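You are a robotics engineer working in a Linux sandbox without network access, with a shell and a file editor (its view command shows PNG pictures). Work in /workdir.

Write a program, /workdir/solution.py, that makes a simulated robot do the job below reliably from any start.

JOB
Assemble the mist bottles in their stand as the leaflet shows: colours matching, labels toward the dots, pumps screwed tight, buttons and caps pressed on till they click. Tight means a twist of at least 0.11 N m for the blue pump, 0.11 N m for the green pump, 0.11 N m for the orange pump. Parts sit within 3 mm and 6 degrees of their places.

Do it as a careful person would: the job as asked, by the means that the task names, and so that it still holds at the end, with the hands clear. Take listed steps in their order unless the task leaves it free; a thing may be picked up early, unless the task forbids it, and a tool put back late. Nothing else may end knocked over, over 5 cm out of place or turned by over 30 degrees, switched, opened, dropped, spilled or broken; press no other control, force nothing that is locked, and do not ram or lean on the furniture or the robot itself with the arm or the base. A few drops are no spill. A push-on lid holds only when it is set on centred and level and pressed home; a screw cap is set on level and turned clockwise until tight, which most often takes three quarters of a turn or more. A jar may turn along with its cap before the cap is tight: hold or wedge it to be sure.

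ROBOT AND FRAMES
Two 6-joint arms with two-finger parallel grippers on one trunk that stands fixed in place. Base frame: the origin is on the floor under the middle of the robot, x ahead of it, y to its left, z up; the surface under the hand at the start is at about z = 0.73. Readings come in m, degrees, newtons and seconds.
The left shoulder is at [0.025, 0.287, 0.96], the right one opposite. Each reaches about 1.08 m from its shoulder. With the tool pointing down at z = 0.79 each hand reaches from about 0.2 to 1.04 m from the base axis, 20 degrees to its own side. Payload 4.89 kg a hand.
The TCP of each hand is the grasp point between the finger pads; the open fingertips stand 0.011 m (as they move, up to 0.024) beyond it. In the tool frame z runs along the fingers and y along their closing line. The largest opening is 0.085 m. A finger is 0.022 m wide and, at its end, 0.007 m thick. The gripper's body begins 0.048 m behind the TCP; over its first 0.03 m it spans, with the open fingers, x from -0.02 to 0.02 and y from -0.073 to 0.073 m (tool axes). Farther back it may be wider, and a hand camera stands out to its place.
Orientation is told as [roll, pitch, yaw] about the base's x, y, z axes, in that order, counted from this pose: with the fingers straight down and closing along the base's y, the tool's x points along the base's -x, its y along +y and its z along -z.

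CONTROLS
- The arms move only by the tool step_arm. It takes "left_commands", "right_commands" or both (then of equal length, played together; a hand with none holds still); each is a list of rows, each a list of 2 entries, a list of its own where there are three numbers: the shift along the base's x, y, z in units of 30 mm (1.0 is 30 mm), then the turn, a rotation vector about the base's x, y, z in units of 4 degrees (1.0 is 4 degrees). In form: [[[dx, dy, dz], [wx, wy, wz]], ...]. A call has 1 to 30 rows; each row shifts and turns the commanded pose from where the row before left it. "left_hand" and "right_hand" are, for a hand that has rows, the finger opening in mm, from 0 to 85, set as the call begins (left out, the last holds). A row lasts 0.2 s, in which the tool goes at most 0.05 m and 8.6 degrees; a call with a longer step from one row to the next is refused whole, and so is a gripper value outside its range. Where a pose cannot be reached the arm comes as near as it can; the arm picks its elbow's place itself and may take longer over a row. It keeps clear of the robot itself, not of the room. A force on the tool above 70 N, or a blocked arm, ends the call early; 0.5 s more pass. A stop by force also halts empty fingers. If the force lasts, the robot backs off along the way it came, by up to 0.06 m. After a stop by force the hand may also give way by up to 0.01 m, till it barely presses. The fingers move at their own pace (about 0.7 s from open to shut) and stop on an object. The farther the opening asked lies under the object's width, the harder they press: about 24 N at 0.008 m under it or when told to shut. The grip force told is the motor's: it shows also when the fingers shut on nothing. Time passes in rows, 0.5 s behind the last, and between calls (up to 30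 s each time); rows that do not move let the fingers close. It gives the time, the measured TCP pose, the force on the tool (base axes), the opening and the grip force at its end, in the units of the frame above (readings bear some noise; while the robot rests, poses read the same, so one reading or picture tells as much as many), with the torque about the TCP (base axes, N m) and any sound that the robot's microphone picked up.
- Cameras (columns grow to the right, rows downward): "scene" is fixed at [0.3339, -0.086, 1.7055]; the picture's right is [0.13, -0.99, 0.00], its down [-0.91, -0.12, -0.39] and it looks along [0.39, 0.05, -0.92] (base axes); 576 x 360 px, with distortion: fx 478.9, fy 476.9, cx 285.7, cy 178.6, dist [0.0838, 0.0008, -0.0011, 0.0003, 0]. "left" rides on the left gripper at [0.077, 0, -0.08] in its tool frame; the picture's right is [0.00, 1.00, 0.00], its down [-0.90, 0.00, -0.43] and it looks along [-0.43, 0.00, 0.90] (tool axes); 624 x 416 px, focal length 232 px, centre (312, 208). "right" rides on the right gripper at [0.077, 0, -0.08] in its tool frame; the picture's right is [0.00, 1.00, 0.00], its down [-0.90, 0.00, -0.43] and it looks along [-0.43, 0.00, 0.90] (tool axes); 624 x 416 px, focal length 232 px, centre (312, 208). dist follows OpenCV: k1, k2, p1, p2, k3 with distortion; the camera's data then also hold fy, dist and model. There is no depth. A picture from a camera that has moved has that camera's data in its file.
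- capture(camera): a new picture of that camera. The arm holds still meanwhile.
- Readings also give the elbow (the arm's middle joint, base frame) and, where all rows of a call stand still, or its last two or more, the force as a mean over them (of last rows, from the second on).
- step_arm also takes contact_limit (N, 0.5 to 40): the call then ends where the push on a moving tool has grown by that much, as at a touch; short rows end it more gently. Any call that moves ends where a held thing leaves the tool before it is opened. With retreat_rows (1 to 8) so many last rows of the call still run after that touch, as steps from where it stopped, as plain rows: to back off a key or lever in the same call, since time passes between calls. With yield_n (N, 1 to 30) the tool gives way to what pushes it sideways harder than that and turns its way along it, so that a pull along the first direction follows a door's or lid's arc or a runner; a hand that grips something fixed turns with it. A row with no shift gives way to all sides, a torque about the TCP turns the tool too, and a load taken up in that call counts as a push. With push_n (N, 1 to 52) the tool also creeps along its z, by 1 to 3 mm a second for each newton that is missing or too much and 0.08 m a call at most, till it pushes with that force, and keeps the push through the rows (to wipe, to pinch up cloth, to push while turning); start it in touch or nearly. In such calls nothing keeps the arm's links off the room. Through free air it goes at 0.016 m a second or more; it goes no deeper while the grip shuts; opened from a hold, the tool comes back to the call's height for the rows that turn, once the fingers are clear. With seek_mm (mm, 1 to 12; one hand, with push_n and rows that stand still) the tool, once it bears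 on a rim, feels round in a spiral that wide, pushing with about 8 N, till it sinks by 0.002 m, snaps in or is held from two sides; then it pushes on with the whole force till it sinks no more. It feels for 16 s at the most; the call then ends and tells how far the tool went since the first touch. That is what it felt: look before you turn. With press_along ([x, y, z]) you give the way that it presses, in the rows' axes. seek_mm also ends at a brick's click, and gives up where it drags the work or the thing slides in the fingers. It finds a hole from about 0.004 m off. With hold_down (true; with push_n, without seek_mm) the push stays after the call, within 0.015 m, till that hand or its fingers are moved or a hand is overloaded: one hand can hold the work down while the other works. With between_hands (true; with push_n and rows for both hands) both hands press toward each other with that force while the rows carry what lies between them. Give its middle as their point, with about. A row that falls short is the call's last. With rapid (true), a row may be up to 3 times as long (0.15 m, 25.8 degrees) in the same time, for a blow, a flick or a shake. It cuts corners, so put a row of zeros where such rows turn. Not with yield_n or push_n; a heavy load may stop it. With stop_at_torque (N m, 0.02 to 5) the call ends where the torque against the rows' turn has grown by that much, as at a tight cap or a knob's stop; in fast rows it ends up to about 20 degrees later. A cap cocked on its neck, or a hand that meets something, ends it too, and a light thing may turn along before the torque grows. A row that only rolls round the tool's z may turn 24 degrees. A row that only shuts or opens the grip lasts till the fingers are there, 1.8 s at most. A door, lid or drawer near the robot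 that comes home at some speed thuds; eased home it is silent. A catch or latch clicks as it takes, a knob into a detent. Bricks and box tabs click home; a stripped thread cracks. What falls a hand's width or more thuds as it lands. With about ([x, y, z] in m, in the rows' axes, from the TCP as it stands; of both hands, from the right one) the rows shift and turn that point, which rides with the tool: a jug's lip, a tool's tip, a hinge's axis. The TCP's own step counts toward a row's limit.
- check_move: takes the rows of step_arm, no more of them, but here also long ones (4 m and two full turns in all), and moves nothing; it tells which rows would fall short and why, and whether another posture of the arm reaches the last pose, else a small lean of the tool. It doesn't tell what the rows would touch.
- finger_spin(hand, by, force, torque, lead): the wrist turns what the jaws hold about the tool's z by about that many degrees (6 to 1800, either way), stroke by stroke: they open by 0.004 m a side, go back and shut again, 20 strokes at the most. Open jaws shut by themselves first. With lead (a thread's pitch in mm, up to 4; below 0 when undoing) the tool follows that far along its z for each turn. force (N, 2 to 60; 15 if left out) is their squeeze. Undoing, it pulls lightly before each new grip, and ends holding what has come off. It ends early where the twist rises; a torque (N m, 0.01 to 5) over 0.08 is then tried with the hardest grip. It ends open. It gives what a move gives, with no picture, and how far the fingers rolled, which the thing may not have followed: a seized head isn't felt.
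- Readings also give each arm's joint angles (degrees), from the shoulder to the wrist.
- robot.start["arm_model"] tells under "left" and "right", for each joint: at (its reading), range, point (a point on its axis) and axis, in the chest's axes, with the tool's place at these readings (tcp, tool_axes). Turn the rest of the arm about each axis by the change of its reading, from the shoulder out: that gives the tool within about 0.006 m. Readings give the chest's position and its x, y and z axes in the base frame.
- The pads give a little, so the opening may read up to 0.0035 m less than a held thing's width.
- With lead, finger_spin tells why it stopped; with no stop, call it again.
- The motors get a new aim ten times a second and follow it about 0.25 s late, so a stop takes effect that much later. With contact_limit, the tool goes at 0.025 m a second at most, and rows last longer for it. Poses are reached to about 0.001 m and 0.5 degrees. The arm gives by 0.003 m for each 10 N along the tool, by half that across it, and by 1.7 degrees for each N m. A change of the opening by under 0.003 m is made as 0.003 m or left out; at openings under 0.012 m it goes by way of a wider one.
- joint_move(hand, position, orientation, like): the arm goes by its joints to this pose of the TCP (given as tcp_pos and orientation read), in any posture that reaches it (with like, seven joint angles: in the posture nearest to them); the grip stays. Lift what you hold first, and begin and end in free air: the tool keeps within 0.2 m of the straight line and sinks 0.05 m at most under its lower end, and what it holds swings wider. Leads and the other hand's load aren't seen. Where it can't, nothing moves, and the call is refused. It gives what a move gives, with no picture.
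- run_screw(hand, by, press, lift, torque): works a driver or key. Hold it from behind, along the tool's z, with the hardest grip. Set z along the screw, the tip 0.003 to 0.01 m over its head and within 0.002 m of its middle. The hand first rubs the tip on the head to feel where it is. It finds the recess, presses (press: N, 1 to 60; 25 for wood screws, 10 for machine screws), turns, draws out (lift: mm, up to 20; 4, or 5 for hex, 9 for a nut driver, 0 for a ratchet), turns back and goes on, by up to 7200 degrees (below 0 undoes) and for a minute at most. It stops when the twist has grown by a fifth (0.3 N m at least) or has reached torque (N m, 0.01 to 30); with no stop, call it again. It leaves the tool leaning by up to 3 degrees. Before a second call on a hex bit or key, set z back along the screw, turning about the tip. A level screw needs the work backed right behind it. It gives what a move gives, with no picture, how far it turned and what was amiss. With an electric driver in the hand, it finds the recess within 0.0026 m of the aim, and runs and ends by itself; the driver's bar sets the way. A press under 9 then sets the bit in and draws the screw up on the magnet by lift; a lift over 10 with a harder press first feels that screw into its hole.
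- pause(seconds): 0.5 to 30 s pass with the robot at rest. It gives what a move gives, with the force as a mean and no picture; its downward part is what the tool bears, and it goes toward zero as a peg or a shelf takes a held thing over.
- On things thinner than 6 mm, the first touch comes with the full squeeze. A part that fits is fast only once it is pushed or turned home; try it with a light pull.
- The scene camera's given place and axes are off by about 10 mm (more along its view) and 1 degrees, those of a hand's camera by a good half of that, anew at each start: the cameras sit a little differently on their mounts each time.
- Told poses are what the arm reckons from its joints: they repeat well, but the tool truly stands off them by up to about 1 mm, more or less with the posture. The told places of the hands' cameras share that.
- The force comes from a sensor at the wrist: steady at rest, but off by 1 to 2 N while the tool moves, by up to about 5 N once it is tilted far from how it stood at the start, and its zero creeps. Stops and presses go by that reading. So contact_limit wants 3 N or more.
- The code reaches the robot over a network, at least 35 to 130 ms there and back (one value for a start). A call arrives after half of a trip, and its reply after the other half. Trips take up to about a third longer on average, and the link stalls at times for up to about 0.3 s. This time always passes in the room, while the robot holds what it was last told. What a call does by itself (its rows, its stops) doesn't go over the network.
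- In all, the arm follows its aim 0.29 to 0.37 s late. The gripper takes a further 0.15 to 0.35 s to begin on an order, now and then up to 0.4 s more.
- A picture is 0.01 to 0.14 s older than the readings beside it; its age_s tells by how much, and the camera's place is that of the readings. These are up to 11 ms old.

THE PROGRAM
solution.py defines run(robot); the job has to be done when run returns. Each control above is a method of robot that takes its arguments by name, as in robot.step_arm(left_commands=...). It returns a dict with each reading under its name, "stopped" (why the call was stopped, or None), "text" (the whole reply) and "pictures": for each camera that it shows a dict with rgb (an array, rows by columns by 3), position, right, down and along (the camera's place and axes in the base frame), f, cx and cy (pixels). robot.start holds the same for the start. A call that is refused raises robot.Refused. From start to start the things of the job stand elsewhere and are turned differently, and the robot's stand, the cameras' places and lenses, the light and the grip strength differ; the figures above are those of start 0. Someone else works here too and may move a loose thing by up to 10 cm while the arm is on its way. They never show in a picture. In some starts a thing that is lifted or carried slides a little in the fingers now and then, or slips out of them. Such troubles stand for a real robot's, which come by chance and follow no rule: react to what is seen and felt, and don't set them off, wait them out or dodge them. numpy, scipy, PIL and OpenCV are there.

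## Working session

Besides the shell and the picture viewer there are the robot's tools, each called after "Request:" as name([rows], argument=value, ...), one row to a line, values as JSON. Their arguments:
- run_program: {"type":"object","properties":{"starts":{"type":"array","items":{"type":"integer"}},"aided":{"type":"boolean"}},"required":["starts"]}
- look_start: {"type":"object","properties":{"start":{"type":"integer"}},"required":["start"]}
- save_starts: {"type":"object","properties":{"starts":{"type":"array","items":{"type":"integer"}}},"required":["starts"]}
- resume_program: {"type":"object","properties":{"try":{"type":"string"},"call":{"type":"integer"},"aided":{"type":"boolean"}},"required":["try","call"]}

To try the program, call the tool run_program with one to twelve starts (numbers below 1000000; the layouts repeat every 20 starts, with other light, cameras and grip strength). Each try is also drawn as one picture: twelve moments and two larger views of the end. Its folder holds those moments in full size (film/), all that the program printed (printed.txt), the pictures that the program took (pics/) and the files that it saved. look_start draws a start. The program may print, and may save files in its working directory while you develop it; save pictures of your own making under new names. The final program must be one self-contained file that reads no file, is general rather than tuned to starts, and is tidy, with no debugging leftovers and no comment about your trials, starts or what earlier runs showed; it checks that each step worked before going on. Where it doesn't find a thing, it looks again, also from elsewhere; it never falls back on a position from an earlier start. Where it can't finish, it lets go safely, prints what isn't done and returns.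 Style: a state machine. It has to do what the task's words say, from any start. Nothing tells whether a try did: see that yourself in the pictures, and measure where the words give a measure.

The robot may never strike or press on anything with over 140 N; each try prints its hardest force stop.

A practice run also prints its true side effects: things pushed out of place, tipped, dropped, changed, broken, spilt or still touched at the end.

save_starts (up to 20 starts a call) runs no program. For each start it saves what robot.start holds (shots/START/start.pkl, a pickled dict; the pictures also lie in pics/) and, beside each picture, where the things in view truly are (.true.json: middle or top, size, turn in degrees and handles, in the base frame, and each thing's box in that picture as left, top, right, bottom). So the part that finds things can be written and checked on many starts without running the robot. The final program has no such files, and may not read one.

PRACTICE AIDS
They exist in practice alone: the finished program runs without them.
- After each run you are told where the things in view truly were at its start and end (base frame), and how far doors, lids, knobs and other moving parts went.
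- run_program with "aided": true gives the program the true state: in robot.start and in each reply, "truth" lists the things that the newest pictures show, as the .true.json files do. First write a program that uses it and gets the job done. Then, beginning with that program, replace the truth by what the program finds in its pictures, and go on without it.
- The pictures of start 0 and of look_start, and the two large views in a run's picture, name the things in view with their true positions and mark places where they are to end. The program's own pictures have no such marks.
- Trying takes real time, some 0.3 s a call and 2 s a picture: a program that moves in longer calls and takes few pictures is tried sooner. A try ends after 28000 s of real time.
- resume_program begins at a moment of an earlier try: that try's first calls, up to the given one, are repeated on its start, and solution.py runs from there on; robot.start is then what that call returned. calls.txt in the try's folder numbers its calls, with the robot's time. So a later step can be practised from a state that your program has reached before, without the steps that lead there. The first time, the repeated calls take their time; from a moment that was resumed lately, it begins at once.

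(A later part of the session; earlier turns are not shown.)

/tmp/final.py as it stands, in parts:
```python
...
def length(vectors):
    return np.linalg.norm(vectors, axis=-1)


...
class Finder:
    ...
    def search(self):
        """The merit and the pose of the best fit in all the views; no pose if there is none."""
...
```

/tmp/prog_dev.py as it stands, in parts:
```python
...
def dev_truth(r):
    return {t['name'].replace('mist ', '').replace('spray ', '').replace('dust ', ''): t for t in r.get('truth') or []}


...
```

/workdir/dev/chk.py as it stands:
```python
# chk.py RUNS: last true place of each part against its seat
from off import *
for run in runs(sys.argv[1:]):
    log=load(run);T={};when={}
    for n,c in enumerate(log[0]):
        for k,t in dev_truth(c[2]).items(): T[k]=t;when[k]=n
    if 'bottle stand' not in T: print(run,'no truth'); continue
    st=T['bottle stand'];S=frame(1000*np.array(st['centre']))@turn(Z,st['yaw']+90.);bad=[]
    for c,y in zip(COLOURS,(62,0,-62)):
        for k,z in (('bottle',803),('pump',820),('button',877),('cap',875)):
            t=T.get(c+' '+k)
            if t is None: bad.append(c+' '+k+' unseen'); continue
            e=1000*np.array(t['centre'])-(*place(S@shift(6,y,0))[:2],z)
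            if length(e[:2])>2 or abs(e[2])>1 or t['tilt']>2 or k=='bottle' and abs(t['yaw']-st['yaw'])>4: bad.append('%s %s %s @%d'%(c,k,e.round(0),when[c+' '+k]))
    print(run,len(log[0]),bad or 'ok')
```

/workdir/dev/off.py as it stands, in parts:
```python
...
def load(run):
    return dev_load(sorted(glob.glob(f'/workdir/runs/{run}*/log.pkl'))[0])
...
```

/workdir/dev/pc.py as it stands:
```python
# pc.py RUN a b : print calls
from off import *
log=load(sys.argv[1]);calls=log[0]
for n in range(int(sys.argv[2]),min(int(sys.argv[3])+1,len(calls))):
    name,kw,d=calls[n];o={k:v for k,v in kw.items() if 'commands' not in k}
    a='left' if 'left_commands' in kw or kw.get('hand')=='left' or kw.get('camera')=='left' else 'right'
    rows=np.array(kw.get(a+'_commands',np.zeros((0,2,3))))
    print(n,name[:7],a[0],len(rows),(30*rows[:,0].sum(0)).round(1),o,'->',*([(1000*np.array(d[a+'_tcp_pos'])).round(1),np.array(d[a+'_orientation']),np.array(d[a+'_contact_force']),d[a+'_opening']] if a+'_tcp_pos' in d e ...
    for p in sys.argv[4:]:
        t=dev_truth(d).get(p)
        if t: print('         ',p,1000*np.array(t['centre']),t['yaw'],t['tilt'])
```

Request:
run_program(starts=[47,48,49,50,51,52,53,54,55,56,57,58], aided=true)

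```text
start 47: the program ran to its end; ended at 1055 s after 418 calls; force stops 0; side effects: none; picture: runs/024_start47/film.png
truly, at the start (base frame, m): blue mist bottle middle [0.527, 0.31, 0.795], turned -4.0 degrees; green mist bottle middle [0.659, 0.261, 0.795], turned 46.0 degrees; orange mist bottle middle [0.565, 0.373, 0.795], turned 152.0 degrees; blue pump middle [0.75, -0.23, 0.807], turned -90.0 degrees; blue spray button middle [0.707, -0.177, 0.749], turned 124.0 degrees; blue dust cap middle [0.796, -0.221, 0.753], turned 114.0 degrees; green pump middle [0.75, -0.12, 0.807], turned -90.0 degrees; green spray button middle [0.534, 0.077, 0.749], turned 153.0 degrees; green dust cap middle [0.793, -0.18, 0.753], turned -79.0 degrees; orange pump middle [0.75, -0.175, 0.807], turned -90.0 degrees; orange spray button middle [0.512, -0.1, 0.749], turned 12.0 degrees; orange dust cap middle [0.533, -0.221, 0.753], turned -48.0 degrees; bottle stand middle [0.619, 0.05, 0.76], turned -90.0 degrees; mist bottle board middle [0.665, 0.05, 0.78], turned -90.0 degrees; mist bottle leaflet middle [0.933, 0.05, 0.863], turned -90.0 degrees
truly, at the end (base frame, m): blue mist bottle middle [0.625, 0.112, 0.803], turned -91.0 degrees; green mist bottle middle [0.625, 0.05, 0.803], turned -91.0 degrees; orange mist bottle middle [0.626, -0.012, 0.803], turned -91.0 degrees; blue pump middle [0.625, 0.112, 0.82], turned -76.0 degrees; blue spray button middle [0.625, 0.112, 0.877], turned 133.0 degrees; blue dust cap middle [0.625, 0.112, 0.875], turned -155.0 degrees; green pump middle [0.625, 0.05, 0.82], turned -129.0 degrees; green spray button middle [0.625, 0.05, 0.877], turned 162.0 degrees; green dust cap middle [0.625,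 0.05, 0.875], turned -46.0 degrees; orange pump middle [0.626, -0.012, 0.82], turned -126.0 degrees; orange spray button middle [0.626, -0.012, 0.877], turned 0.0 degrees; orange dust cap middle [0.626, -0.012, 0.875], turned -61.0 degrees
There is no room to take the green cap.
There is no room to take the blue cap.
There is no room to take the green cap.
There is no room to take the blue cap.
All three bottles are assembled.
t=1055 real=1212 cpu=120 calls=418

start 48: the program ran to its end; ended at 1012 s after 408 calls; force stops 0; side effects: none; picture: runs/024_start48/film.png
truly, at the start (base frame, m): blue mist bottle middle [0.58, 0.117, 0.795], turned -96.0 degrees; green mist bottle middle [0.733, 0.145, 0.795], turned 56.0 degrees; orange mist bottle middle [0.707, 0.243, 0.795], turned 142.0 degrees; blue pump middle [0.8, -0.33, 0.807], turned -90.0 degrees; blue spray button middle [0.603, 0.055, 0.749], turned 80.0 degrees; blue dust cap middle [0.636, -0.238, 0.753], turned -102.0 degrees; green pump middle [0.8, -0.22, 0.807], turned -90.0 degrees; green spray button middle [0.589, -0.281, 0.749], turned 50.0 degrees; green dust cap middle [0.851, -0.322, 0.753], turned -84.0 degrees; orange pump middle [0.8, -0.275, 0.807], turned -90.0 degrees; orange spray button middle [0.56, -0.183, 0.749], turned 119.0 degrees; orange dust cap middle [0.572, -0.053, 0.753], turned 58.0 degrees; bottle stand middle [0.669, -0.05, 0.76], turned -90.0 degrees; mist bottle board middle [0.715, -0.05, 0.78], turned -90.0 degrees
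truly, at the end (base frame, m): blue mist bottle middle [0.676, 0.011, 0.803], turned -88.0 degrees; green mist bottle middle [0.676, -0.051, 0.803], turned -90.0 degrees; orange mist bottle middle [0.676, -0.113, 0.803], turned -88.0 degrees; blue pump middle [0.676, 0.011, 0.82], turned -88.0 degrees; blue spray button middle [0.676, 0.011, 0.877], turned 87.0 degrees; blue dust cap middle [0.676, 0.011, 0.875], turned -174.0 degrees; green pump middle [0.676, -0.051, 0.82], turned -130.0 degrees; green dust cap middle [0.676, -0.051, 0.875], turned -35.0 degrees; orange pump middle [0.676, -0.113, 0.82], turned -29.0 degrees; orange spray button middle [0.676, -0.113, 0.877], turned 124.0 degrees; orange dust cap middle [0.676, -0.113, 0.875], turned -9.0 degrees
truly, parts that move: light switch rocker turns from -7 (shut) to 7 (open) degrees: 7 at the start, 7 to 7 on the way, 7 at the end
All three bottles are assembled.
t=1012 real=1193 cpu=102 calls=408

start 49: the program ran to its end; ended at 1104 s after 474 calls; force stops 0; side effects: none; picture: runs/024_start49/film.png
truly, at the start (base frame, m): blue mist bottle middle [0.656, 0.341, 0.795], turned -104.0 degrees; green mist bottle middle [0.731, -0.004, 0.795], turned -169.0 degrees; orange mist bottle middle [0.428, 0.18, 0.747], turned 101.0 degrees; blue pump middle [0.75, -0.23, 0.807], turned -90.0 degrees; blue spray button middle [0.515, -0.262, 0.749], turned 39.0 degrees; blue dust cap middle [0.635, -0.08, 0.753], turned 165.0 degrees; green pump middle [0.75, -0.12, 0.807], turned -90.0 degrees; green spray button middle [0.692, -0.301, 0.737], turned 147.0 degrees; green dust cap middle [0.84, -0.276, 0.746], turned 21.0 degrees; orange pump middle [0.75, -0.175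, 0.807], turned -90.0 degrees; orange spray button middle [0.542, 0.07, 0.749], turned 143.0 degrees; orange dust cap middle [0.618, -0.237, 0.753], turned -130.0 degrees; bottle stand middle [0.619, 0.05, 0.76], turned -90.0 degrees; mist bottle board middle [0.665, 0.05, 0.78], turned -90.0 degrees
truly, at the end (base frame, m): blue mist bottle middle [0.626, 0.112, 0.803], turned -91.0 degrees; green mist bottle middle [0.626, 0.05, 0.803], turned -91.0 degrees; orange mist bottle middle [0.626, -0.012, 0.803], turned -91.0 degrees; blue pump middle [0.626, 0.112, 0.82], turned -80.0 degrees; blue spray button middle [0.626, 0.112, 0.877], turned 52.0 degrees; blue dust cap middle [0.626, 0.112, 0.875], turned 170.0 degrees; green pump middle [0.626, 0.05, 0.82], turned -120.0 degrees; green spray button middle [0.626, 0.05, 0.877], turned 11.0 degrees; green dust cap middle [0.626, 0.05, 0.875], turned -11.0 degrees; orange pump middle [0.626, -0.012, 0.82], turned -129.0 degrees; orange spray button middle [0.626, -0.012, 0.877], turned 137.0 degrees; orange dust cap middle [0.626, -0.012, 0.875], turned -69.0 degrees
All three bottles are assembled.
t=1104 real=1242 cpu=119 calls=474

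start 50: the program ran to its end; ended at 1039 s after 402 calls; force stops 0; side effects: none; picture: runs/024_start50/film.png
truly, at the start (base frame, m): blue mist bottle middle [0.526, 0.094, 0.795], turned 46.0 degrees; green mist bottle middle [0.796, 0.126, 0.795], turned 176.0 degrees; orange mist bottle middle [0.767, 0.242, 0.795], turned -19.0 degrees; blue pump middle [0.75, -0.28, 0.807], turned -90.0 degrees; blue spray button middle [0.546, -0.058, 0.749], turned 41.0 degrees; blue dust cap middle [0.54, -0.179, 0.753], turned -79.0 degrees; green pump middle [0.75, -0.17, 0.807], turned -90.0 degrees; green spray button middle [0.55, 0.007, 0.749], turned 39.0 degrees; green dust cap middle [0.602, -0.252, 0.753], turned -120.0 degrees; orange pump middle [0.75, -0.225, 0.807], turned -90.0 degrees; orange spray button middle [0.69, -0.26, 0.749], turned 138.0 degrees; orange dust cap middle [0.486, -0.229, 0.741], turned 177.0 degrees; bottle stand middle [0.619, 0.0, 0.76], turned -90.0 degrees; mist bottle board middle [0.665, 0.0, 0.78], turned -90.0 degrees; mist bottle leaflet middle [0.933, 0.0, 0.863], turned -90.0 degrees
truly, at the end (base frame, m): blue mist bottle middle [0.626, 0.062, 0.803], turned -91.0 degrees; green mist bottle middle [0.627, 0.0, 0.803], turned -90.0 degrees; orange mist bottle middle [0.626, -0.062, 0.803], turned -91.0 degrees; blue pump middle [0.626, 0.062, 0.82], turned -81.0 degrees; blue spray button middle [0.626, 0.062, 0.877], turned 24.0 degrees; blue dust cap middle [0.626, 0.062, 0.875], turned -137.0 degrees; green pump middle [0.627, 0.0, 0.82], turned -120.0 degrees; green spray button middle [0.627, 0.0, 0.877], turned 21.0 degrees; green dust cap middle [0.627, 0.0, 0.875], turned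 -61.0 degrees; orange pump middle [0.626, -0.062, 0.82], turned -122.0 degrees; orange spray button middle [0.626, -0.062, 0.877], turned 150.0 degrees; orange dust cap middle [0.626, -0.062, 0.875], turned -170.0 degrees
All three bottles are assembled.
t=1039 real=1173 cpu=104 calls=402

start 51: the program ran to its end; ended at 1197 s after 482 calls; force stops 0; side effects: none; picture: runs/024_start51/film.png
truly, at the start (base frame, m): blue mist bottle middle [0.694, 0.303, 0.795], turned -103.0 degrees; green mist bottle middle [0.746, 0.015, 0.795], turned -86.0 degrees; orange mist bottle middle [0.465, 0.069, 0.795], turned -155.0 degrees; blue pump middle [0.7, -0.28, 0.807], turned -90.0 degrees; blue spray button middle [0.631, -0.249, 0.749], turned -106.0 degrees; blue dust cap middle [0.521, -0.224, 0.753], turned 13.0 degrees; green pump middle [0.7, -0.17, 0.807], turned -90.0 degrees; green spray button middle [0.554, -0.302, 0.749], turned 178.0 degrees; green dust cap middle [0.795, -0.298, 0.741], turned -4.0 degrees; orange pump middle [0.7, -0.225, 0.807], turned -90.0 degrees; orange dust cap middle [0.486, -0.044, 0.753], turned 30.0 degrees; bottle stand middle [0.569, 0.0, 0.76], turned -90.0 degrees; mist bottle board middle [0.615, 0.0, 0.78], turned -90.0 degrees; mist bottle leaflet middle [0.883, 0.0, 0.863], turned -90.0 degrees
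truly, at the end (base frame, m): blue mist bottle middle [0.576, 0.061, 0.803], turned -90.0 degrees; green mist bottle middle [0.576, -0.001, 0.803], turned -91.0 degrees; orange mist bottle middle [0.576, -0.063, 0.803], turned -92.0 degrees; blue pump middle [0.576, 0.061, 0.82], turned -72.0 degrees; blue spray button middle [0.576, 0.061, 0.877], turned -96.0 degrees; blue dust cap middle [0.576, 0.061, 0.875], turned -65.0 degrees; green pump middle [0.576, -0.001, 0.82], turned -125.0 degrees; green spray button middle [0.576, -0.001, 0.877], turned -166.0 degrees; green dust cap middle [0.576, -0.001, 0.875], turned -150.0 degrees; orange pump middle [0.576, -0.063, 0.82], turned -127.0 degrees; orange spray button middle [0.576, -0.063, 0.877], turned -155.0 degrees; orange dust cap middle [0.576, -0.063, 0.875], turned -151.0 degrees
The orange cap has moved.
The orange cap is not where it was seen.
All three bottles are assembled.
t=1197 real=1336 cpu=135 calls=482

start 52: the program ran to its end; ended at 1055 s after 431 calls; force stops 0; side effects: none; picture: runs/024_start52/film.png
truly, at the start (base frame, m): blue mist bottle middle [0.495, 0.197, 0.795], turned -84.0 degrees; green mist bottle middle [0.717, -0.061, 0.795], turned -120.0 degrees; orange mist bottle middle [0.475, -0.025, 0.795], turned 114.0 degrees; blue pump middle [0.7, -0.33, 0.807], turned -90.0 degrees; blue dust cap middle [0.538, -0.299, 0.753], turned 114.0 degrees; green pump middle [0.7, -0.22, 0.807], turned -90.0 degrees; green spray button middle [0.482, -0.148, 0.749], turned 59.0 degrees; green dust cap middle [0.482, -0.286, 0.753], turned 65.0 degrees; orange pump middle [0.7, -0.275, 0.807], turned -90.0 degrees; orange spray button middle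 [0.507, 0.036, 0.749], turned 125.0 degrees; orange dust cap middle [0.506, -0.362, 0.753], turned 50.0 degrees; bottle stand middle [0.569, -0.05, 0.76], turned -90.0 degrees; mist bottle board middle [0.615, -0.05, 0.78], turned -90.0 degrees
truly, at the end (base frame, m): blue mist bottle middle [0.576, 0.012, 0.803], turned -90.0 degrees; green mist bottle middle [0.576, -0.05, 0.803], turned -90.0 degrees; orange mist bottle middle [0.576, -0.112, 0.803], turned -89.0 degrees; blue pump middle [0.576, 0.012, 0.82], turned -74.0 degrees; blue spray button middle [0.576, 0.012, 0.877], turned 63.0 degrees; blue dust cap middle [0.576, 0.012, 0.875], turned -140.0 degrees; green pump middle [0.576, -0.05, 0.82], turned -112.0 degrees; green spray button middle [0.576, -0.05, 0.877], turned 59.0 degrees; green dust cap middle [0.576, -0.05, 0.875], turned 91.0 degrees; orange pump middle [0.576, -0.112, 0.82], turned -26.0 degrees; orange spray button middle [0.576, -0.112, 0.877], turned 126.0 degrees; orange dust cap middle [0.576, -0.112, 0.875], turned 93.0 degrees
The blue cap is not where it was seen.
[325] SET_DOWN: the right arm was stopped: stopped in row 8 (right hand): the held thing left the tool; the commanded pose is now the measured one
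The orange cap has slipped out of the fingers.
All three bottles are assembled.
t=1055 real=1211 cpu=120 calls=431

start 53: the program ran to its end; ended at 1233 s after 494 calls; force stops 0; side effects: none; picture: runs/024_start53/film.png
truly, at the start (base frame, m): blue mist bottle middle [0.459, 0.181, 0.795], turned 21.0 degrees; green mist bottle middle [0.724, 0.081, 0.795], turned 157.0 degrees; orange mist bottle middle [0.696, 0.181, 0.795], turned 110.0 degrees; blue pump middle [0.7, -0.38, 0.807], turned -90.0 degrees; blue spray button middle [0.487, -0.392, 0.749], turned -117.0 degrees; blue dust cap middle [0.555, -0.348, 0.753], turned 0.0 degrees; green pump middle [0.7, -0.27, 0.807], turned -90.0 degrees; green spray button middle [0.542, -0.386, 0.749], turned 127.0 degrees; green dust cap middle [0.485, -0.084, 0.753], turned 165.0 degrees; orange pump middle [0.7, -0.325, 0.807], turned -90.0 degrees; orange spray button middle [0.567, 0.024, 0.749], turned -41.0 degrees; orange dust cap middle [0.746, -0.351, 0.753], turned 127.0 degrees; bottle stand middle [0.569, -0.1, 0.76], turned -90.0 degrees; mist bottle board middle [0.615, -0.1, 0.78], turned -90.0 degrees; mist bottle leaflet middle [0.883, -0.1, 0.863], turned -90.0 degrees
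truly, at the end (base frame, m): blue mist bottle middle [0.576, -0.039, 0.803], turned -91.0 degrees; green mist bottle middle [0.576, -0.101, 0.803], turned -89.0 degrees; orange mist bottle middle [0.576, -0.162, 0.803], turned -89.0 degrees; blue pump middle [0.576, -0.039, 0.82], turned -70.0 degrees; blue spray button middle [0.576, -0.039, 0.877], turned -93.0 degrees; blue dust cap middle [0.576, -0.039, 0.875], turned -54.0 degrees; green pump middle [0.576, -0.101, 0.82], turned -117.0 degrees; green spray button middle [0.576, -0.101, 0.877], turned -140.0 degrees; green dust cap middle [0.576, -0.101, 0.875], turned 161.0 degrees; orange pump middle [0.576, -0.162, 0.82], turned -20.0 degrees; orange spray button middle [0.576, -0.162, 0.877], turned 84.0 degrees; orange dust cap middle [0.576, -0.162, 0.875], turned 60.0 degrees
The orange cap has moved.
The orange cap is not where it was seen.
All three bottles are assembled.
t=1233 real=1372 cpu=150 calls=494

start 54: the program ran to its end; ended at 1169 s after 469 calls; force stops 0; side effects: none; picture: runs/024_start54/film.png
truly, at the start (base frame, m): blue mist bottle middle [0.568, 0.294, 0.795], turned -18.0 degrees; green mist bottle middle [0.668, 0.159, 0.795], turned 21.0 degrees; orange mist bottle middle [0.568, 0.139, 0.795], turned 53.0 degrees; blue pump middle [0.7, -0.28, 0.807], turned -90.0 degrees; blue spray button middle [0.491, 0.1, 0.749], turned -109.0 degrees; blue dust cap middle [0.5, -0.098, 0.753], turned -142.0 degrees; green pump middle [0.7, -0.17, 0.807], turned -90.0 degrees; green spray button middle [0.569, -0.127, 0.749], turned -144.0 degrees; green dust cap middle [0.659, -0.254, 0.753], turned -11.0 degrees; orange pump middle [0.7, -0.225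, 0.807], turned -90.0 degrees; orange spray button middle [0.473, -0.171, 0.749], turned 87.0 degrees; orange dust cap middle [0.597, -0.372, 0.741], turned -75.0 degrees; bottle stand middle [0.569, 0.0, 0.76], turned -90.0 degrees; mist bottle board middle [0.615, 0.0, 0.78], turned -90.0 degrees; mist bottle leaflet middle [0.883, 0.0, 0.863], turned -90.0 degrees
truly, at the end (base frame, m): blue mist bottle middle [0.575, 0.062, 0.803], turned -88.0 degrees; green mist bottle middle [0.575, 0.0, 0.803], turned -89.0 degrees; orange mist bottle middle [0.576, -0.062, 0.803], turned -89.0 degrees; blue pump middle [0.575, 0.062, 0.82], turned -81.0 degrees; blue spray button middle [0.575, 0.062, 0.877], turned -101.0 degrees; blue dust cap middle [0.575, 0.062, 0.875], turned 175.0 degrees; green pump middle [0.575, 0.0, 0.82], turned -116.0 degrees; green spray button middle [0.575, 0.0, 0.877], turned 123.0 degrees; green dust cap middle [0.575, 0.0, 0.875], turned -131.0 degrees; orange pump middle [0.576, -0.062, 0.82], turned -116.0 degrees; orange spray button middle [0.576, -0.062, 0.877], turned 88.0 degrees; orange dust cap middle [0.576, -0.062, 0.875], turned 131.0 degrees
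The green cap has moved.
The green cap is not where it was seen.
All three bottles are assembled.
t=1169 real=1329 cpu=130 calls=469

start 55: the program ran to its end; ended at 1002 s after 402 calls; force stops 0; side effects: none; picture: runs/024_start55/film.png
truly, at the start (base frame, m): blue mist bottle middle [0.648, 0.216, 0.795], turned -84.0 degrees; green mist bottle middle [0.837, 0.115, 0.795], turned 55.0 degrees; orange mist bottle middle [0.728, 0.203, 0.795], turned 111.0 degrees; blue pump middle [0.8, -0.33, 0.807], turned -90.0 degrees; blue spray button middle [0.567, -0.098, 0.749], turned 161.0 degrees; blue dust cap middle [0.629, -0.176, 0.753], turned 177.0 degrees; green pump middle [0.8, -0.22, 0.807], turned -90.0 degrees; green spray button middle [0.667, -0.21, 0.749], turned 85.0 degrees; green dust cap middle [0.41, -0.057, 0.741], turned 169.0 degrees; orange pump middle [0.8, -0.275, 0.807], turned -90.0 degrees; orange spray button middle [0.658, -0.242, 0.749], turned 100.0 degrees; orange dust cap middle [0.657, -0.279, 0.753], turned -122.0 degrees; bottle stand middle [0.669, -0.05, 0.76], turned -90.0 degrees; mist bottle board middle [0.715, -0.05, 0.78], turned -90.0 degrees
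truly, at the end (base frame, m): blue mist bottle middle [0.676, 0.012, 0.803], turned -91.0 degrees; green mist bottle middle [0.675, -0.05, 0.803], turned -90.0 degrees; orange mist bottle middle [0.675, -0.112, 0.803], turned -90.0 degrees; blue pump middle [0.676, 0.012, 0.82], turned -80.0 degrees; blue spray button middle [0.676, 0.012, 0.877], turned 158.0 degrees; blue dust cap middle [0.676, 0.012, 0.875], turned -45.0 degrees; green pump middle [0.675, -0.05, 0.82], turned -117.0 degrees; green dust cap middle [0.675, -0.05, 0.875], turned 169.0 degrees; orange pump middle [0.675, -0.112, 0.82], turned -32.0 degrees; orange dust cap middle [0.675, -0.112, 0.875], turned -63.0 degrees
The green button has moved.
The green button is not where it was seen.
All three bottles are assembled.
t=1002 real=1157 cpu=103 calls=402

start 56: the program ran to its end; ended at 1059 s after 449 calls; force stops 0; side effects: none; picture: runs/024_start56/film.png
truly, at the start (base frame, m): blue mist bottle middle [0.605, 0.215, 0.795], turned -126.0 degrees; green mist bottle middle [0.706, -0.038, 0.795], turned 72.0 degrees; orange mist bottle middle [0.767, 0.263, 0.795], turned 158.0 degrees; blue pump middle [0.75, -0.33, 0.807], turned -90.0 degrees; blue spray button middle [0.813, -0.408, 0.739], turned 72.0 degrees; blue dust cap middle [0.547, -0.252, 0.753], turned -176.0 degrees; green pump middle [0.75, -0.22, 0.807], turned -90.0 degrees; green spray button middle [0.506, -0.135, 0.749], turned -58.0 degrees; green dust cap middle [0.527, -0.19, 0.753], turned 177.0 degrees; orange pump middle [0.75, -0.275, 0.807], turned -90.0 degrees; orange spray button middle [0.508, -0.221, 0.749], turned -175.0 degrees; orange dust cap middle [0.79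, -0.315, 0.753], turned -44.0 degrees; bottle stand middle [0.619, -0.05, 0.76], turned -90.0 degrees; mist bottle board middle [0.665, -0.05, 0.78], turned -90.0 degrees
truly, at the end (base frame, m): blue mist bottle middle [0.626, 0.012, 0.803], turned -91.0 degrees; green mist bottle middle [0.626, -0.05, 0.803], turned -91.0 degrees; orange mist bottle middle [0.626, -0.112, 0.803], turned -91.0 degrees; blue pump middle [0.626, 0.012, 0.82], turned -68.0 degrees; blue dust cap middle [0.626, 0.012, 0.875], turned 176.0 degrees; green pump middle [0.626, -0.05, 0.82], turned -130.0 degrees; green spray button middle [0.626, -0.05, 0.877], turned -66.0 degrees; green dust cap middle [0.626, -0.05, 0.875], turned -149.0 degrees; orange pump middle [0.626, -0.112, 0.82], turned -126.0 degrees; orange spray button middle [0.626, -0.112, 0.877], turned 110.0 degrees; orange dust cap middle [0.626, -0.112, 0.875], turned -58.0 degrees
All three bottles are assembled.
t=1059 real=1207 cpu=118 calls=449

start 57: the program ran to its end; ended at 1394 s after 621 calls; force stops 0; side effects: mist orange on the floor; mist orange pump on the floor; mist orange button on the floor; picture: runs/024_start57/film.png
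truly, at the start (base frame, m): blue mist bottle middle [0.709, 0.273, 0.795], turned 67.0 degrees; green mist bottle middle [0.681, 0.179, 0.795], turned 147.0 degrees; orange mist bottle middle [0.456, 0.234, 0.795], turned -35.0 degrees; blue pump middle [0.7, -0.28, 0.807], turned -90.0 degrees; blue spray button middle [0.518, -0.245, 0.749], turned 91.0 degrees; blue dust cap middle [0.461, 0.144, 0.753], turned 137.0 degrees; green pump middle [0.7, -0.17, 0.807], turned -90.0 degrees; green spray button middle [0.52, -0.339, 0.737], turned 33.0 degrees; green dust cap middle [0.5, -0.17, 0.753], turned 157.0 degrees; orange pump middle [0.7, -0.225, 0.807], turned -90.0 degrees; orange spray button middle [0.764, -0.229, 0.749], turned -72.0 degrees; orange dust cap middle [0.472, -0.29, 0.753], turned 140.0 degrees; bottle stand middle [0.569, 0.0, 0.76], turned -90.0 degrees; mist bottle board middle [0.615, 0.0, 0.78], turned -90.0 degrees
truly, at the end (base frame, m): blue mist bottle middle [0.591, -0.026, 0.803], turned -96.0 degrees; green mist bottle middle [0.585, -0.088, 0.803], turned -96.0 degrees; orange mist bottle middle [0.834, -1.206, 0.017], turned -86.0 degrees; blue pump middle [0.591, -0.026, 0.82], turned -87.0 degrees; blue dust cap middle [0.591, -0.026, 0.875], turned 176.0 degrees; green pump middle [0.585, -0.088, 0.82], turned -119.0 degrees; green dust cap middle [0.585, -0.088, 0.875], turned 165.0 degrees; orange dust cap middle [0.516, 0.26, 0.756], turned -37.0 degrees
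truly, parts that move: light switch rocker turns from -7 (shut) to 7 (open) degrees: 7 at the start, 7 to 7 on the way, 7 at the end
The orange cap has slid in the fingers.
[407] FIT: the orange cap does not go on
The orange cap has slid in the fingers.
[439] FIT: the orange cap does not go on
[467] FIT: the orange cap does not go on
[495] FIT: the orange cap does not go on
[524] FIT: the orange cap does not go on
[552] FIT: the orange cap does not go on
[579] FIT: the orange cap does not go on
[607] FIT: the orange cap does not go on
Not done: orange cap
t=1394 real=1525 cpu=152 calls=621

start 58: the program ran to its end; ended at 1114 s after 475 calls; force stops 0; side effects: none; picture: runs/024_start58/film.png
truly, at the start (base frame, m): blue mist bottle middle [0.574, 0.278, 0.795], turned 9.0 degrees; green mist bottle middle [0.683, 0.014, 0.795], turned -2.0 degrees; orange mist bottle middle [0.478, 0.261, 0.795], turned 9.0 degrees; blue pump middle [0.7, -0.28, 0.807], turned -90.0 degrees; blue spray button middle [0.477, -0.074, 0.749], turned -122.0 degrees; blue dust cap middle [0.756, -0.225, 0.753], turned 140.0 degrees; green pump middle [0.7, -0.17, 0.807], turned -90.0 degrees; green spray button middle [0.544, -0.2, 0.749], turned -124.0 degrees; green dust cap middle [0.661, -0.313, 0.753], turned 149.0 degrees; orange pump middle [0.7, -0.225, 0.807], turned -90.0 degrees; orange spray button middle [0.49, -0.35, 0.737], turned -177.0 degrees; orange dust cap middle [0.555, -0.317, 0.753], turned 174.0 degrees; bottle stand middle [0.569, 0.0, 0.76], turned -90.0 degrees; mist bottle board middle [0.615, 0.0, 0.78], turned -90.0 degrees; mist bottle leaflet middle [0.883, 0.0, 0.863], turned -90.0 degrees
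truly, at the end (base frame, m): blue mist bottle middle [0.576, 0.062, 0.803], turned -91.0 degrees; green mist bottle middle [0.576, 0.0, 0.803], turned -91.0 degrees; orange mist bottle middle [0.576, -0.062, 0.803], turned -90.0 degrees; blue pump middle [0.576, 0.062, 0.82], turned -80.0 degrees; blue spray button middle [0.576, 0.062, 0.877], turned -133.0 degrees; blue dust cap middle [0.576, 0.062, 0.875], turned -82.0 degrees; green pump middle [0.576, 0.0, 0.82], turned -113.0 degrees; green spray button middle [0.576, 0.0, 0.877], turned -118.0 degrees; green dust cap middle [0.576, 0.0, 0.875], turned -80.0 degrees; orange pump middle [0.576, -0.062, 0.82], turned -119.0 degrees; orange spray button middle [0.576, -0.062, 0.877], turned -91.0 degrees; orange dust cap middle [0.576, -0.062, 0.875], turned 164.0 degrees
truly, parts that move: light switch rocker turns from -7 (shut) to 7 (open) degrees: 7 at the start, 7 to 7 on the way, 7 at the end
The orange pump has slid in the fingers.
[169] PICK: the right arm was stopped: stopped in row 3 (right hand): the held thing left the tool; the commanded pose is now the measured one
The blue pump has slipped out of the fingers.
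[348] SET_DOWN: the right arm was stopped: stopped in row 4 (right hand): the held thing left the tool; the commanded pose is now the measured one
The green cap has slipped out of the fingers.
All three bottles are assembled.
t=1114 real=1243 cpu=113 calls=475
```

```bash
cd /workdir/dev; python chk.py 024; grep -h screwed ../runs/024*/notes.txt | awk '{print $3}' | sort -n | tr '\n' ' '; echo; python - <<'EOF'
from off import *
calls=load('024_start57')[0]; last={}
for n,c in enumerate(calls):
    T=dev_truth(c[2])
    for k in ('bottle stand','orange bottle'):
        if k in T:
            p=1000*np.array(T[k]['centre'])
            if k in last and length(p-last[k])>2.5 and n>120: print(n,k,p,T[k]['yaw'],T[k]['tilt'])
            last[k]=p
EOF
```

```text
024_start47 419 ok
024_start48 409 ok
024_start49 475 ok
024_start50 403 ok
024_start51 483 ok
024_start52 432 ok
024_start53 495 ok
024_start54 470 ok
024_start55 403 ok
024_start56 450 ok
024_start57 622 ['orange bottle [  257. -1057.  -786.] @621', 'orange pump [  256. -1040.  -803.] @621', 'orange button [ 252. -983. -860.] @508', 'orange cap [ -61.  409. -119.] @621']
024_start58 476 ok
705.0 710.0 711.0 712.0 713.0 713.0 714.0 714.0 716.0 716.0 716.0 716.0 717.0 717.0 721.0 721.0 721.0 721.0 722.0 722.0 722.0 722.0 723.0 723.0 723.0 724.0 724.0 724.0 724.0 725.0 728.0 732.0 735.0 735.0 736.0 746.0 
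409 orange bottle [576. -62. 811.] -90.0 2
410 orange bottle [573. -62. 830.] -90.0 3
412 bottle stand [578. -87. 760.] -96.0 0
412 orange bottle [  834. -1206.    17.] -86.0 90
```

```bash
cd /workdir/dev; awk -F'[][]' '$2>=372 && $2<=442' ../runs/024_start57/notes.txt | cut -c1-150; python pc.py 024_start57 398 413 "orange cap" "orange button" | cut -c1-230
```

```text
    [373] before [ 0.   -0.05  0.  ] 1.63 0.77
[378] t=945 real=1078 cpu=105 SET_DOWN orange cap right
    [379] load 0.72 0.72 0.13
    [381] load 0.81 0.81 1.68
    [384] set down 3.73
[386] t=958 real=1094 cpu=106 LOOK orange cap right
    [388] look [ 494.63 -279.16  755.69] 0.0 0.75 1.0
[388] t=962 real=1097 cpu=106 LOOK orange cap right
    [390] look [ 494.1  -278.9   756.57] 0.0 0.81 2.0
[390] t=967 real=1102 cpu=108 PLAN orange cap right
[390] t=967 real=1103 cpu=108 PICK orange cap right
    [392] before [-0.87 -0.03  0.  ] 0.0 0.62
[397] t=978 real=1111 cpu=108 FIT orange cap right
    [399] load 0.24 0.52 -4.58
    [399] slid -4.58
    [399] stand [ 0.13 -0.22  0.22] 0.82
    [401] load 0.48 0.48 -0.12
    [402] TRUE aim error [3. 0.] z err -2.5 tilt 11 yaw -31.0 -90.0 stand err [-1.46  0.46  0.5 ]
    [405] lowered 8.16 [1.5 0.4 0.4] False
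    [406] sought None
    [407] lowered 5.56 [0.8 0.2 3.5] False
    [407] SETBACK the orange cap does not go on
[407] t=1010 real=1162 cpu=109 RECOVER orange cap right
[410] t=1013 real=1166 cpu=109 SET_DOWN orange cap right
    [411] load 0.44 0.44 -0.07
    [412] call step_arm thud, thud, thud, thud None
    [413] load 0.22 0.22 -1.39
    [416] set down 5.12
[418] t=1025 real=1183 cpu=110 LOOK orange cap right
    [420] look [ 559.62 -280.38  755.6 ] 0.0 0.82 1.0
[420] t=1027 real=1186 cpu=110 LOOK orange cap right
    [422] look [ 558.78 -280.18  756.43] 0.0 0.85 2.0
[422] t=1032 real=1191 cpu=112 PLAN orange cap right
[422] t=1032 real=1194 cpu=114 PICK orange cap right
    [424] before [-0.97  0.26  0.  ] 0.0 0.67
[429] t=1047 real=1204 cpu=115 FIT orange cap right
    [431] load 0.53 0.53 -0.22
    [431] stand [ 0.11 -0.17 -0.01] 0.08
    [433] located [  9.91 -87.13  -0.57] -5.86 0.69
    [435] load 0.0 0.53 -2.91
    [435] slid -2.91
    [436] TRUE aim error [-250.  983.] z err 0.07 tilt 1 yaw -28.0 -96.0 stand err [-0.54  0.33 -0.07]
    [437] lowered 0.0 [0.5 0.6 1.3] False
    [439] SETBACK the orange cap does not go on
[439] t=1071 real=1233 cpu=120 RECOVER orange cap right
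[442] t=1074 real=1237 cpu=120 SET_DOWN orange cap right
398 step_ar r 14 [ 80.  217.5 109.7] {} -> [574.  -62.  928.3] [ 0.3 -0.2 14.6] [0.7 0.2 0.8] 0.0215  
          orange cap [578. -61. 914.] -31.0 11
          orange button [575. -62. 877.] -65.0 0
399 capture r 0 [0. 0. 0.] {'camera': 'right'} ->  
          orange cap [578. -61. 914.] -31.0 11
          orange button [575. -62. 877.] -65.0 0
400 step_ar r 3 [-0.1 -0.4 -5. ] {} -> [573.4 -62.6 923.2] [ 0.   0.3 15.1] [0.7 0.4 1. ] 0.0215  
          orange cap [577. -62. 909.] -30.0 12
          orange button [575. -62. 877.] -65.0 0
401 capture r 0 [0. 0. 0.] {'camera': 'right'} ->  
          orange cap [577. -62. 909.] -30.0 12
          orange button [575. -62. 877.] -65.0 0
402 step_ar r 2 [0.6 0.1 0.4] {} -> [574.6 -62.9 923. ] [-0.1 -0.2 14.7] [0.7 0.  0.8] 0.0215  
          orange cap [578. -62. 909.] -31.0 11
          orange button [575. -62. 877.] -65.0 0
403 step_ar r 19 [  0.   0. -38.] {'contact_limit': 5.0} -> [575.1 -62.6 896.5] [-0.1 -0.3 14.7] [0.7 0.3 0.4] 0.0215 stopped in row 16 (right hand): the force on the tool changed by as mu 
          orange cap [579. -62. 882.] -31.0 11
          orange button [578. -62. 878.] -64.0 2
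404 step_ar r 6 [  0.    0.  -11.1] {'contact_limit': 5.0} -> [575.2 -62.2 894.5] [-0.1 -0.4 14.7] [1.5 0.  1.1] 0.0215 stopped in row 5 (right hand): the force on the tool changed by as muc 
          orange cap [579. -61. 880.] -31.0 11
          orange button [578. -61. 878.] -64.0 3
405 step_ar r 5 [ 0.   0.  -9.1] {'contact_limit': 5.0} -> [575.6 -62.5 893.6] [-0.1 -0.4 14.7] [1.5 0.4 0.4] 0.0215 stopped in row 4 (right hand): the force on the tool changed by as muc 
          orange cap [579. -62. 879.] -31.0 11
          orange button [578. -62. 878.] -64.0 3
406 step_ar r 5 [0. 0. 0.] {'push_n': 8.0, 'press_along': [0, 0, -1], 'seek_mm': 4} -> [575.5 -61.9 889.8] [-0.3 -0.5 15.4] [ 0.8 -0.3  7.4] 0.0215  
          orange cap [579. -61. 876.] -30.0 8
          orange button [579. -61. 878.] -64.0 3
407 step_ar r 3 [ 0.   0.  -4.4] {'contact_limit': 5.0} -> [575.7 -62.2 891. ] [-0.3 -0.7 14.5] [0.8 0.2 3.5] 0.0215 stopped in row 3 (right hand): the force on the tool changed by as muc 
          orange cap [580. -61. 877.] -31.0 8
          orange button [579. -62. 878.] -64.0 2
408 step_ar r 1 [0. 0. 0.] {} -> [575.8 -62.2 891. ] [-0.3 -0.6 14.5] [0.7 0.4 3.3] 0.0215  
          orange cap [580. -61. 877.] -31.0 8
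          orange button [579. -62. 878.] -64.0 2
409 step_ar r 2 [0.  0.  9.8] {} -> [574.7 -62.4 899. ] [-0.3 -0.5 14.5] [ 0.7  0.1 -0.1] 0.0215  
          orange cap [579. -62. 885.] -31.0 8
          orange button [578. -62. 886.] -64.0 2
410 step_ar r 1 [-0.7  0.1 24.4] {} -> [574.  -61.6 923.8] [ 0.   0.2 15.1] [ 0.8  0.4 -0.3] 0.0215  
          orange cap [578. -61. 910.] -30.0 9
          orange button [576. -62. 905.] -64.0 3
411 capture r 0 [0. 0. 0.] {'camera': 'right'} ->  
          orange cap [578. -61. 910.] -30.0 9
          orange button [576. -62. 905.] -64.0 3
412 step_ar r 11 [ -19.5 -218.  -131.8] {} -> [ 554.1 -279.9  791.9] [ 0.2 -0.1 -0.1] [0.5 0.6 0.9] 0.0215  thud, thud, thud, thud
          orange cap [ 559. -280.  779.] -42.0 2
          orange button [  829. -1132.    17.] -176.0 90
413 capture r 0 [0. 0. 0.] {'camera': 'right'} ->  
          orange cap [ 559. -280.  779.] -42.0 2
          orange button [  829. -1132.    17.] -176.0 90
```

```bash
cd /workdir/dev; python - <<'EOF'
import glob,re
for f in sorted(glob.glob('../runs/0[12]*/notes.txt')):
    if int(f.split('/')[2][:3])<14: continue
    cur='';sl=''
    for l in open(f):
        m=re.match(r'\[(\d+)\].* (FIT|PICK) (\w+ \w+)',l)
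        if m:
            cur=m.group(3)
            if m.group(2)=='PICK': sl=''
        if ' slid ' in l: sl=l.split('slid')[1].strip()
        if 'TRUE aim' in l:
            t=float(re.search(r'tilt (\S+)',l).group(1))
            if t>2 or sl: print(f.split('/')[2],cur,re.sub(r' yaw.*','',l.strip()).replace('TRUE aim error',''),'| slid',sl[:24])
EOF
```

```text
014_start7 orange bottle [84]  [0. 2.] z err -0.84 tilt 6 | slid 
014_start7 orange bottle [92]  [0. 4.] z err 1.02 tilt 12 | slid 
016_start10 green pump [104]  [-1.  0.] z err 0.89 tilt 1 | slid [-0.64  0.01  2.23] 0.71
016_start10 blue button [203]  [1. 0.] z err 0.92 tilt 0 | slid [0.14 0.01 1.73] 0.07
016_start18 orange bottle [65]  [0. 0.] z err 0.14 tilt 0 | slid [0.45 0.02 3.28] 0.32
016_start6 green bottle [82]  [ 0. -1.] z err -0.93 tilt 1 | slid [ 0.58 -0.07  2.33] 0.4
016_start6 green pump [121]  [-2.  0.] z err 0.97 tilt 1 | slid [-0.92  0.06  1.72] 0.96
016_start6 blue pump [175]  [-3.  1.] z err 1.7 tilt 1 | slid [-0.72  0.06  1.56] 0.86
016_start8 green bottle [65]  [0. 0.] z err 0.17 tilt 1 | slid [0.55 0.02 5.77] 0.4
016_start8 green button [232]  [2. 0.] z err 5.22 tilt 1 | slid [1.76 0.05 5.38] 0.0
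016_start8 orange cap [273]  [-1. -2.] z err 1.02 tilt 0 | slid [-1.23  0.06 -1.92] 0.62
017_start20 blue bottle [57]  [-0.92 -1.1 ] z err 2.55 tilt 2 | slid [-0.79 -0.02  5.26] 1.32
017_start23 orange bottle [123]  [-1. -2.] z err -1.64 tilt 3 | slid [ 1.19 -0.04  0.71] 1.27
017_start23 green pump [146]  [-2.  1.] z err 2.12 tilt 1 | slid [-0.43 -0.03  1.94] 0.59
017_start24 blue pump [326]  [12. -4.] z err 3.24 tilt 18 | slid 
017_start24 blue pump [340]  [12. -3.] z err 3.4 tilt 18 | slid 
017_start24 blue pump [354]  [11. -2.] z err 3.21 tilt 19 | slid 
017_start24 blue pump [368]  [13. -2.] z err 2.33 tilt 19 | slid 
017_start24 blue pump [382]  [12. -2.] z err 3.25 tilt 19 | slid 
017_start26 blue bottle [97]  [0. 0.] z err 0.75 tilt 0 | slid [-2.13 -0.07 -0.27] 0.33
018_start20 blue bottle [44]  [-2.  0.] z err 1.61 tilt 2 | slid [-0.69 -0.02  2.31] 0.72
018_start20 green pump [122]  [-3. -1.] z err 3.73 tilt 0 | slid [-0.88  0.04  3.  ] 0.01
018_start20 orange pump [152]  [-1. -1.] z err 2.55 tilt 0 | slid [-0.63  0.04  1.8 ] 0.75
018_start20 blue pump [196]  [0. 0.] z err 1.43 tilt 1 | slid [-0.06  0.04  1.38] 1.61
018_start23 orange bottle [93]  [0. 1.] z err 0.15 tilt 3 | slid [ 1.44 -0.04  3.75] 2.91
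018_start25 green pump [254]  [1. 0.] z err 1.49 tilt 4 | slid 
018_start29 blue bottle [125]  [0. 0.] z err 0.92 tilt 1 | slid [-0.45 -0.07  4.05] 1.02
018_start29 blue pump [296]  [0. 2.] z err 0.78 tilt 4 | slid 
019_start10 green pump [106]  [-1.  0.] z err 1.81 tilt 0 | slid [-1.25  0.01  3.19] 0.13
019_start10 green button [190]  [-2.  1.] z err 3.69 tilt 0 | slid [-1.57  0.01  3.41] 0.14
019_start10 blue button [210]  [-5. -1.] z err 6.57 tilt 1 | slid [-4.2   0.01  6.76] 0.05
019_start10 blue button [219]  [-5. -2.] z err 11.45 tilt 51 | slid [-4.2   0.01  6.76] 0.05
019_start10 orange button [252]  [-4.  0.] z err 7.37 tilt 0 | slid [-4.6   0.01  7.03] 0.1
019_start10 orange button [261]  [-5. -2.] z err 12.31 tilt 52 | slid [-4.6   0.01  7.03] 0.1
019_start10 blue button [318]  [-2.  0.] z err 2.53 tilt 0 | slid [-1.51  0.01  3.37] 0.06
019_start10 orange button [381]  [-4. -1.] z err 4.39 tilt 0 | slid [-2.91  0.01  5.3 ] 0.02
019_start10 orange button [391]  [-5. -2.] z err 10.23 tilt 49 | slid [-2.91  0.01  5.3 ] 0.02
019_start33 green bottle [55]  [-2.  0.] z err 1.69 tilt 1 | slid [-3.21 -0.01 -0.08] 1.9
019_start33 blue cap [441]  [-2. -1.] z err 3.3 tilt 0 | slid [-2.67 -0.   -0.19] 0.13
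019_start34 blue bottle [88]  [0. 1.] z err 0.13 tilt 1 | slid [-0.74  0.05  4.75] 1.4
019_start34 blue button [198]  [ 6. -1.] z err 2.89 tilt 0 | slid [6.07 0.06 2.87] 0.04
019_start34 blue button [210]  [ 7. -1.] z err 4.8 tilt 46 | slid [6.07 0.06 2.87] 0.04
019_start34 blue button [347]  [0. 0.] z err 11.24 tilt 0 | slid [ 0.95  0.06 10.82] 0.01
019_start35 green pump [180]  [0. 0.] z err 2.37 tilt 0 | slid [-0.96  0.01 -2.13] 0.09
019_start35 orange pump [207]  [-3.  0.] z err 4.22 tilt 0 | slid [-1.84  0.01  2.72] 0.1
019_start35 blue pump [235]  [-3. -2.] z err 3.18 tilt 0 | slid [-1.51  0.01  2.75] 0.28
019_start36 green button [195]  [5. 1.] z err -0.7 tilt 0 | slid [ 5.44 -0.04 -0.65] 0.0
019_start36 green button [207]  [6. 2.] z err 2.36 tilt 46 | slid [ 5.44 -0.04 -0.65] 0.0
019_start37 blue button [194]  [-7. -2.] z err 13.29 tilt 1 | slid [-7.85 -0.06 12.8 ] 0.12
019_start37 blue button [205]  [0. 0.] z err 8.32 tilt 44 | slid [ 8.84 -0.06 -7.48] 0.02
019_start38 green pump [106]  [-5. -1.] z err 5.74 tilt 1 | slid [-4.    0.04  6.19] 0.11
019_start38 blue button [198]  [-7. -2.] z err 8.69 tilt 1 | slid [-6.17  0.04  8.75] 0.0
019_start38 blue button [207]  [-8. -2.] z err 10.83 tilt 45 | slid [-6.17  0.04  8.75] 0.0
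019_start38 green button [240]  [-7. -1.] z err 9.93 tilt 0 | slid [-7.12  0.04  4.16] 0.07
019_start38 green button [249]  [-8. -2.] z err 11.94 tilt 28 | slid [-7.12  0.04  4.16] 0.07
019_start38 green button [278]  [-7. -2.] z err 10.82 tilt 1 | slid [-7.46  0.04 10.24] 0.04
019_start38 green button [287]  [-8. -2.] z err 11.81 tilt 45 | slid [-7.46  0.04 10.24] 0.04
019_start38 green button [335]  [-8. -3.] z err 10.76 tilt 0 | slid [-7.67  0.04 10.42] 0.07
019_start38 green button [344]  [-9. -3.] z err 12.79 tilt 20 | slid [-7.67  0.04 10.42] 0.07
019_start38 blue button [449]  [-8. -2.] z err 8.72 tilt 0 | slid [-6.54  0.04  8.79] 0.06
019_start38 blue button [460]  [-3. -1.] z err 8.91 tilt 45 | slid [ 4.81  0.04 -1.41] 0.05
019_start42 blue bottle [66]  [-1.  1.] z err -0.53 tilt 0 | slid [1.11 0.06 6.33] 0.62
019_start44 orange bottle [86]  [0. 3.] z err 3.69 tilt 1 | slid [-1.01  0.03  3.91] 1.17
019_start44 green button [245]  [-1.  0.] z err 0.71 tilt 0 | slid [0.65 0.05 1.74] 0.01
020_start35 green bottle [83]  [0. 0.] z err 2.16 tilt 0 | slid 3.93
020_start38 orange bottle [67]  [0. 0.] z err 1.18 tilt 0 | slid 4.47
020_start41 green bottle [66]  [1. 1.] z err 0.21 tilt 0 | slid 4.07
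020_start43 orange button [258]  [-2.  1.] z err 0.97 tilt 12 | slid 
020_start46 blue bottle [105]  [0. 0.] z err 0.93 tilt 1 | slid 4.65
020_start46 green cap [443]  [-1.  0.] z err 0.93 tilt 0 | slid -2.94
024_start57 orange cap [402]  [3. 0.] z err -2.5 tilt 11 | slid -4.58
024_start57 orange cap [436]  [-250.  983.] z err 0.07 tilt 1 | slid -2.91
024_start58 orange pump [139]  [0. 0.] z err 1.18 tilt 0 | slid -3.33
```

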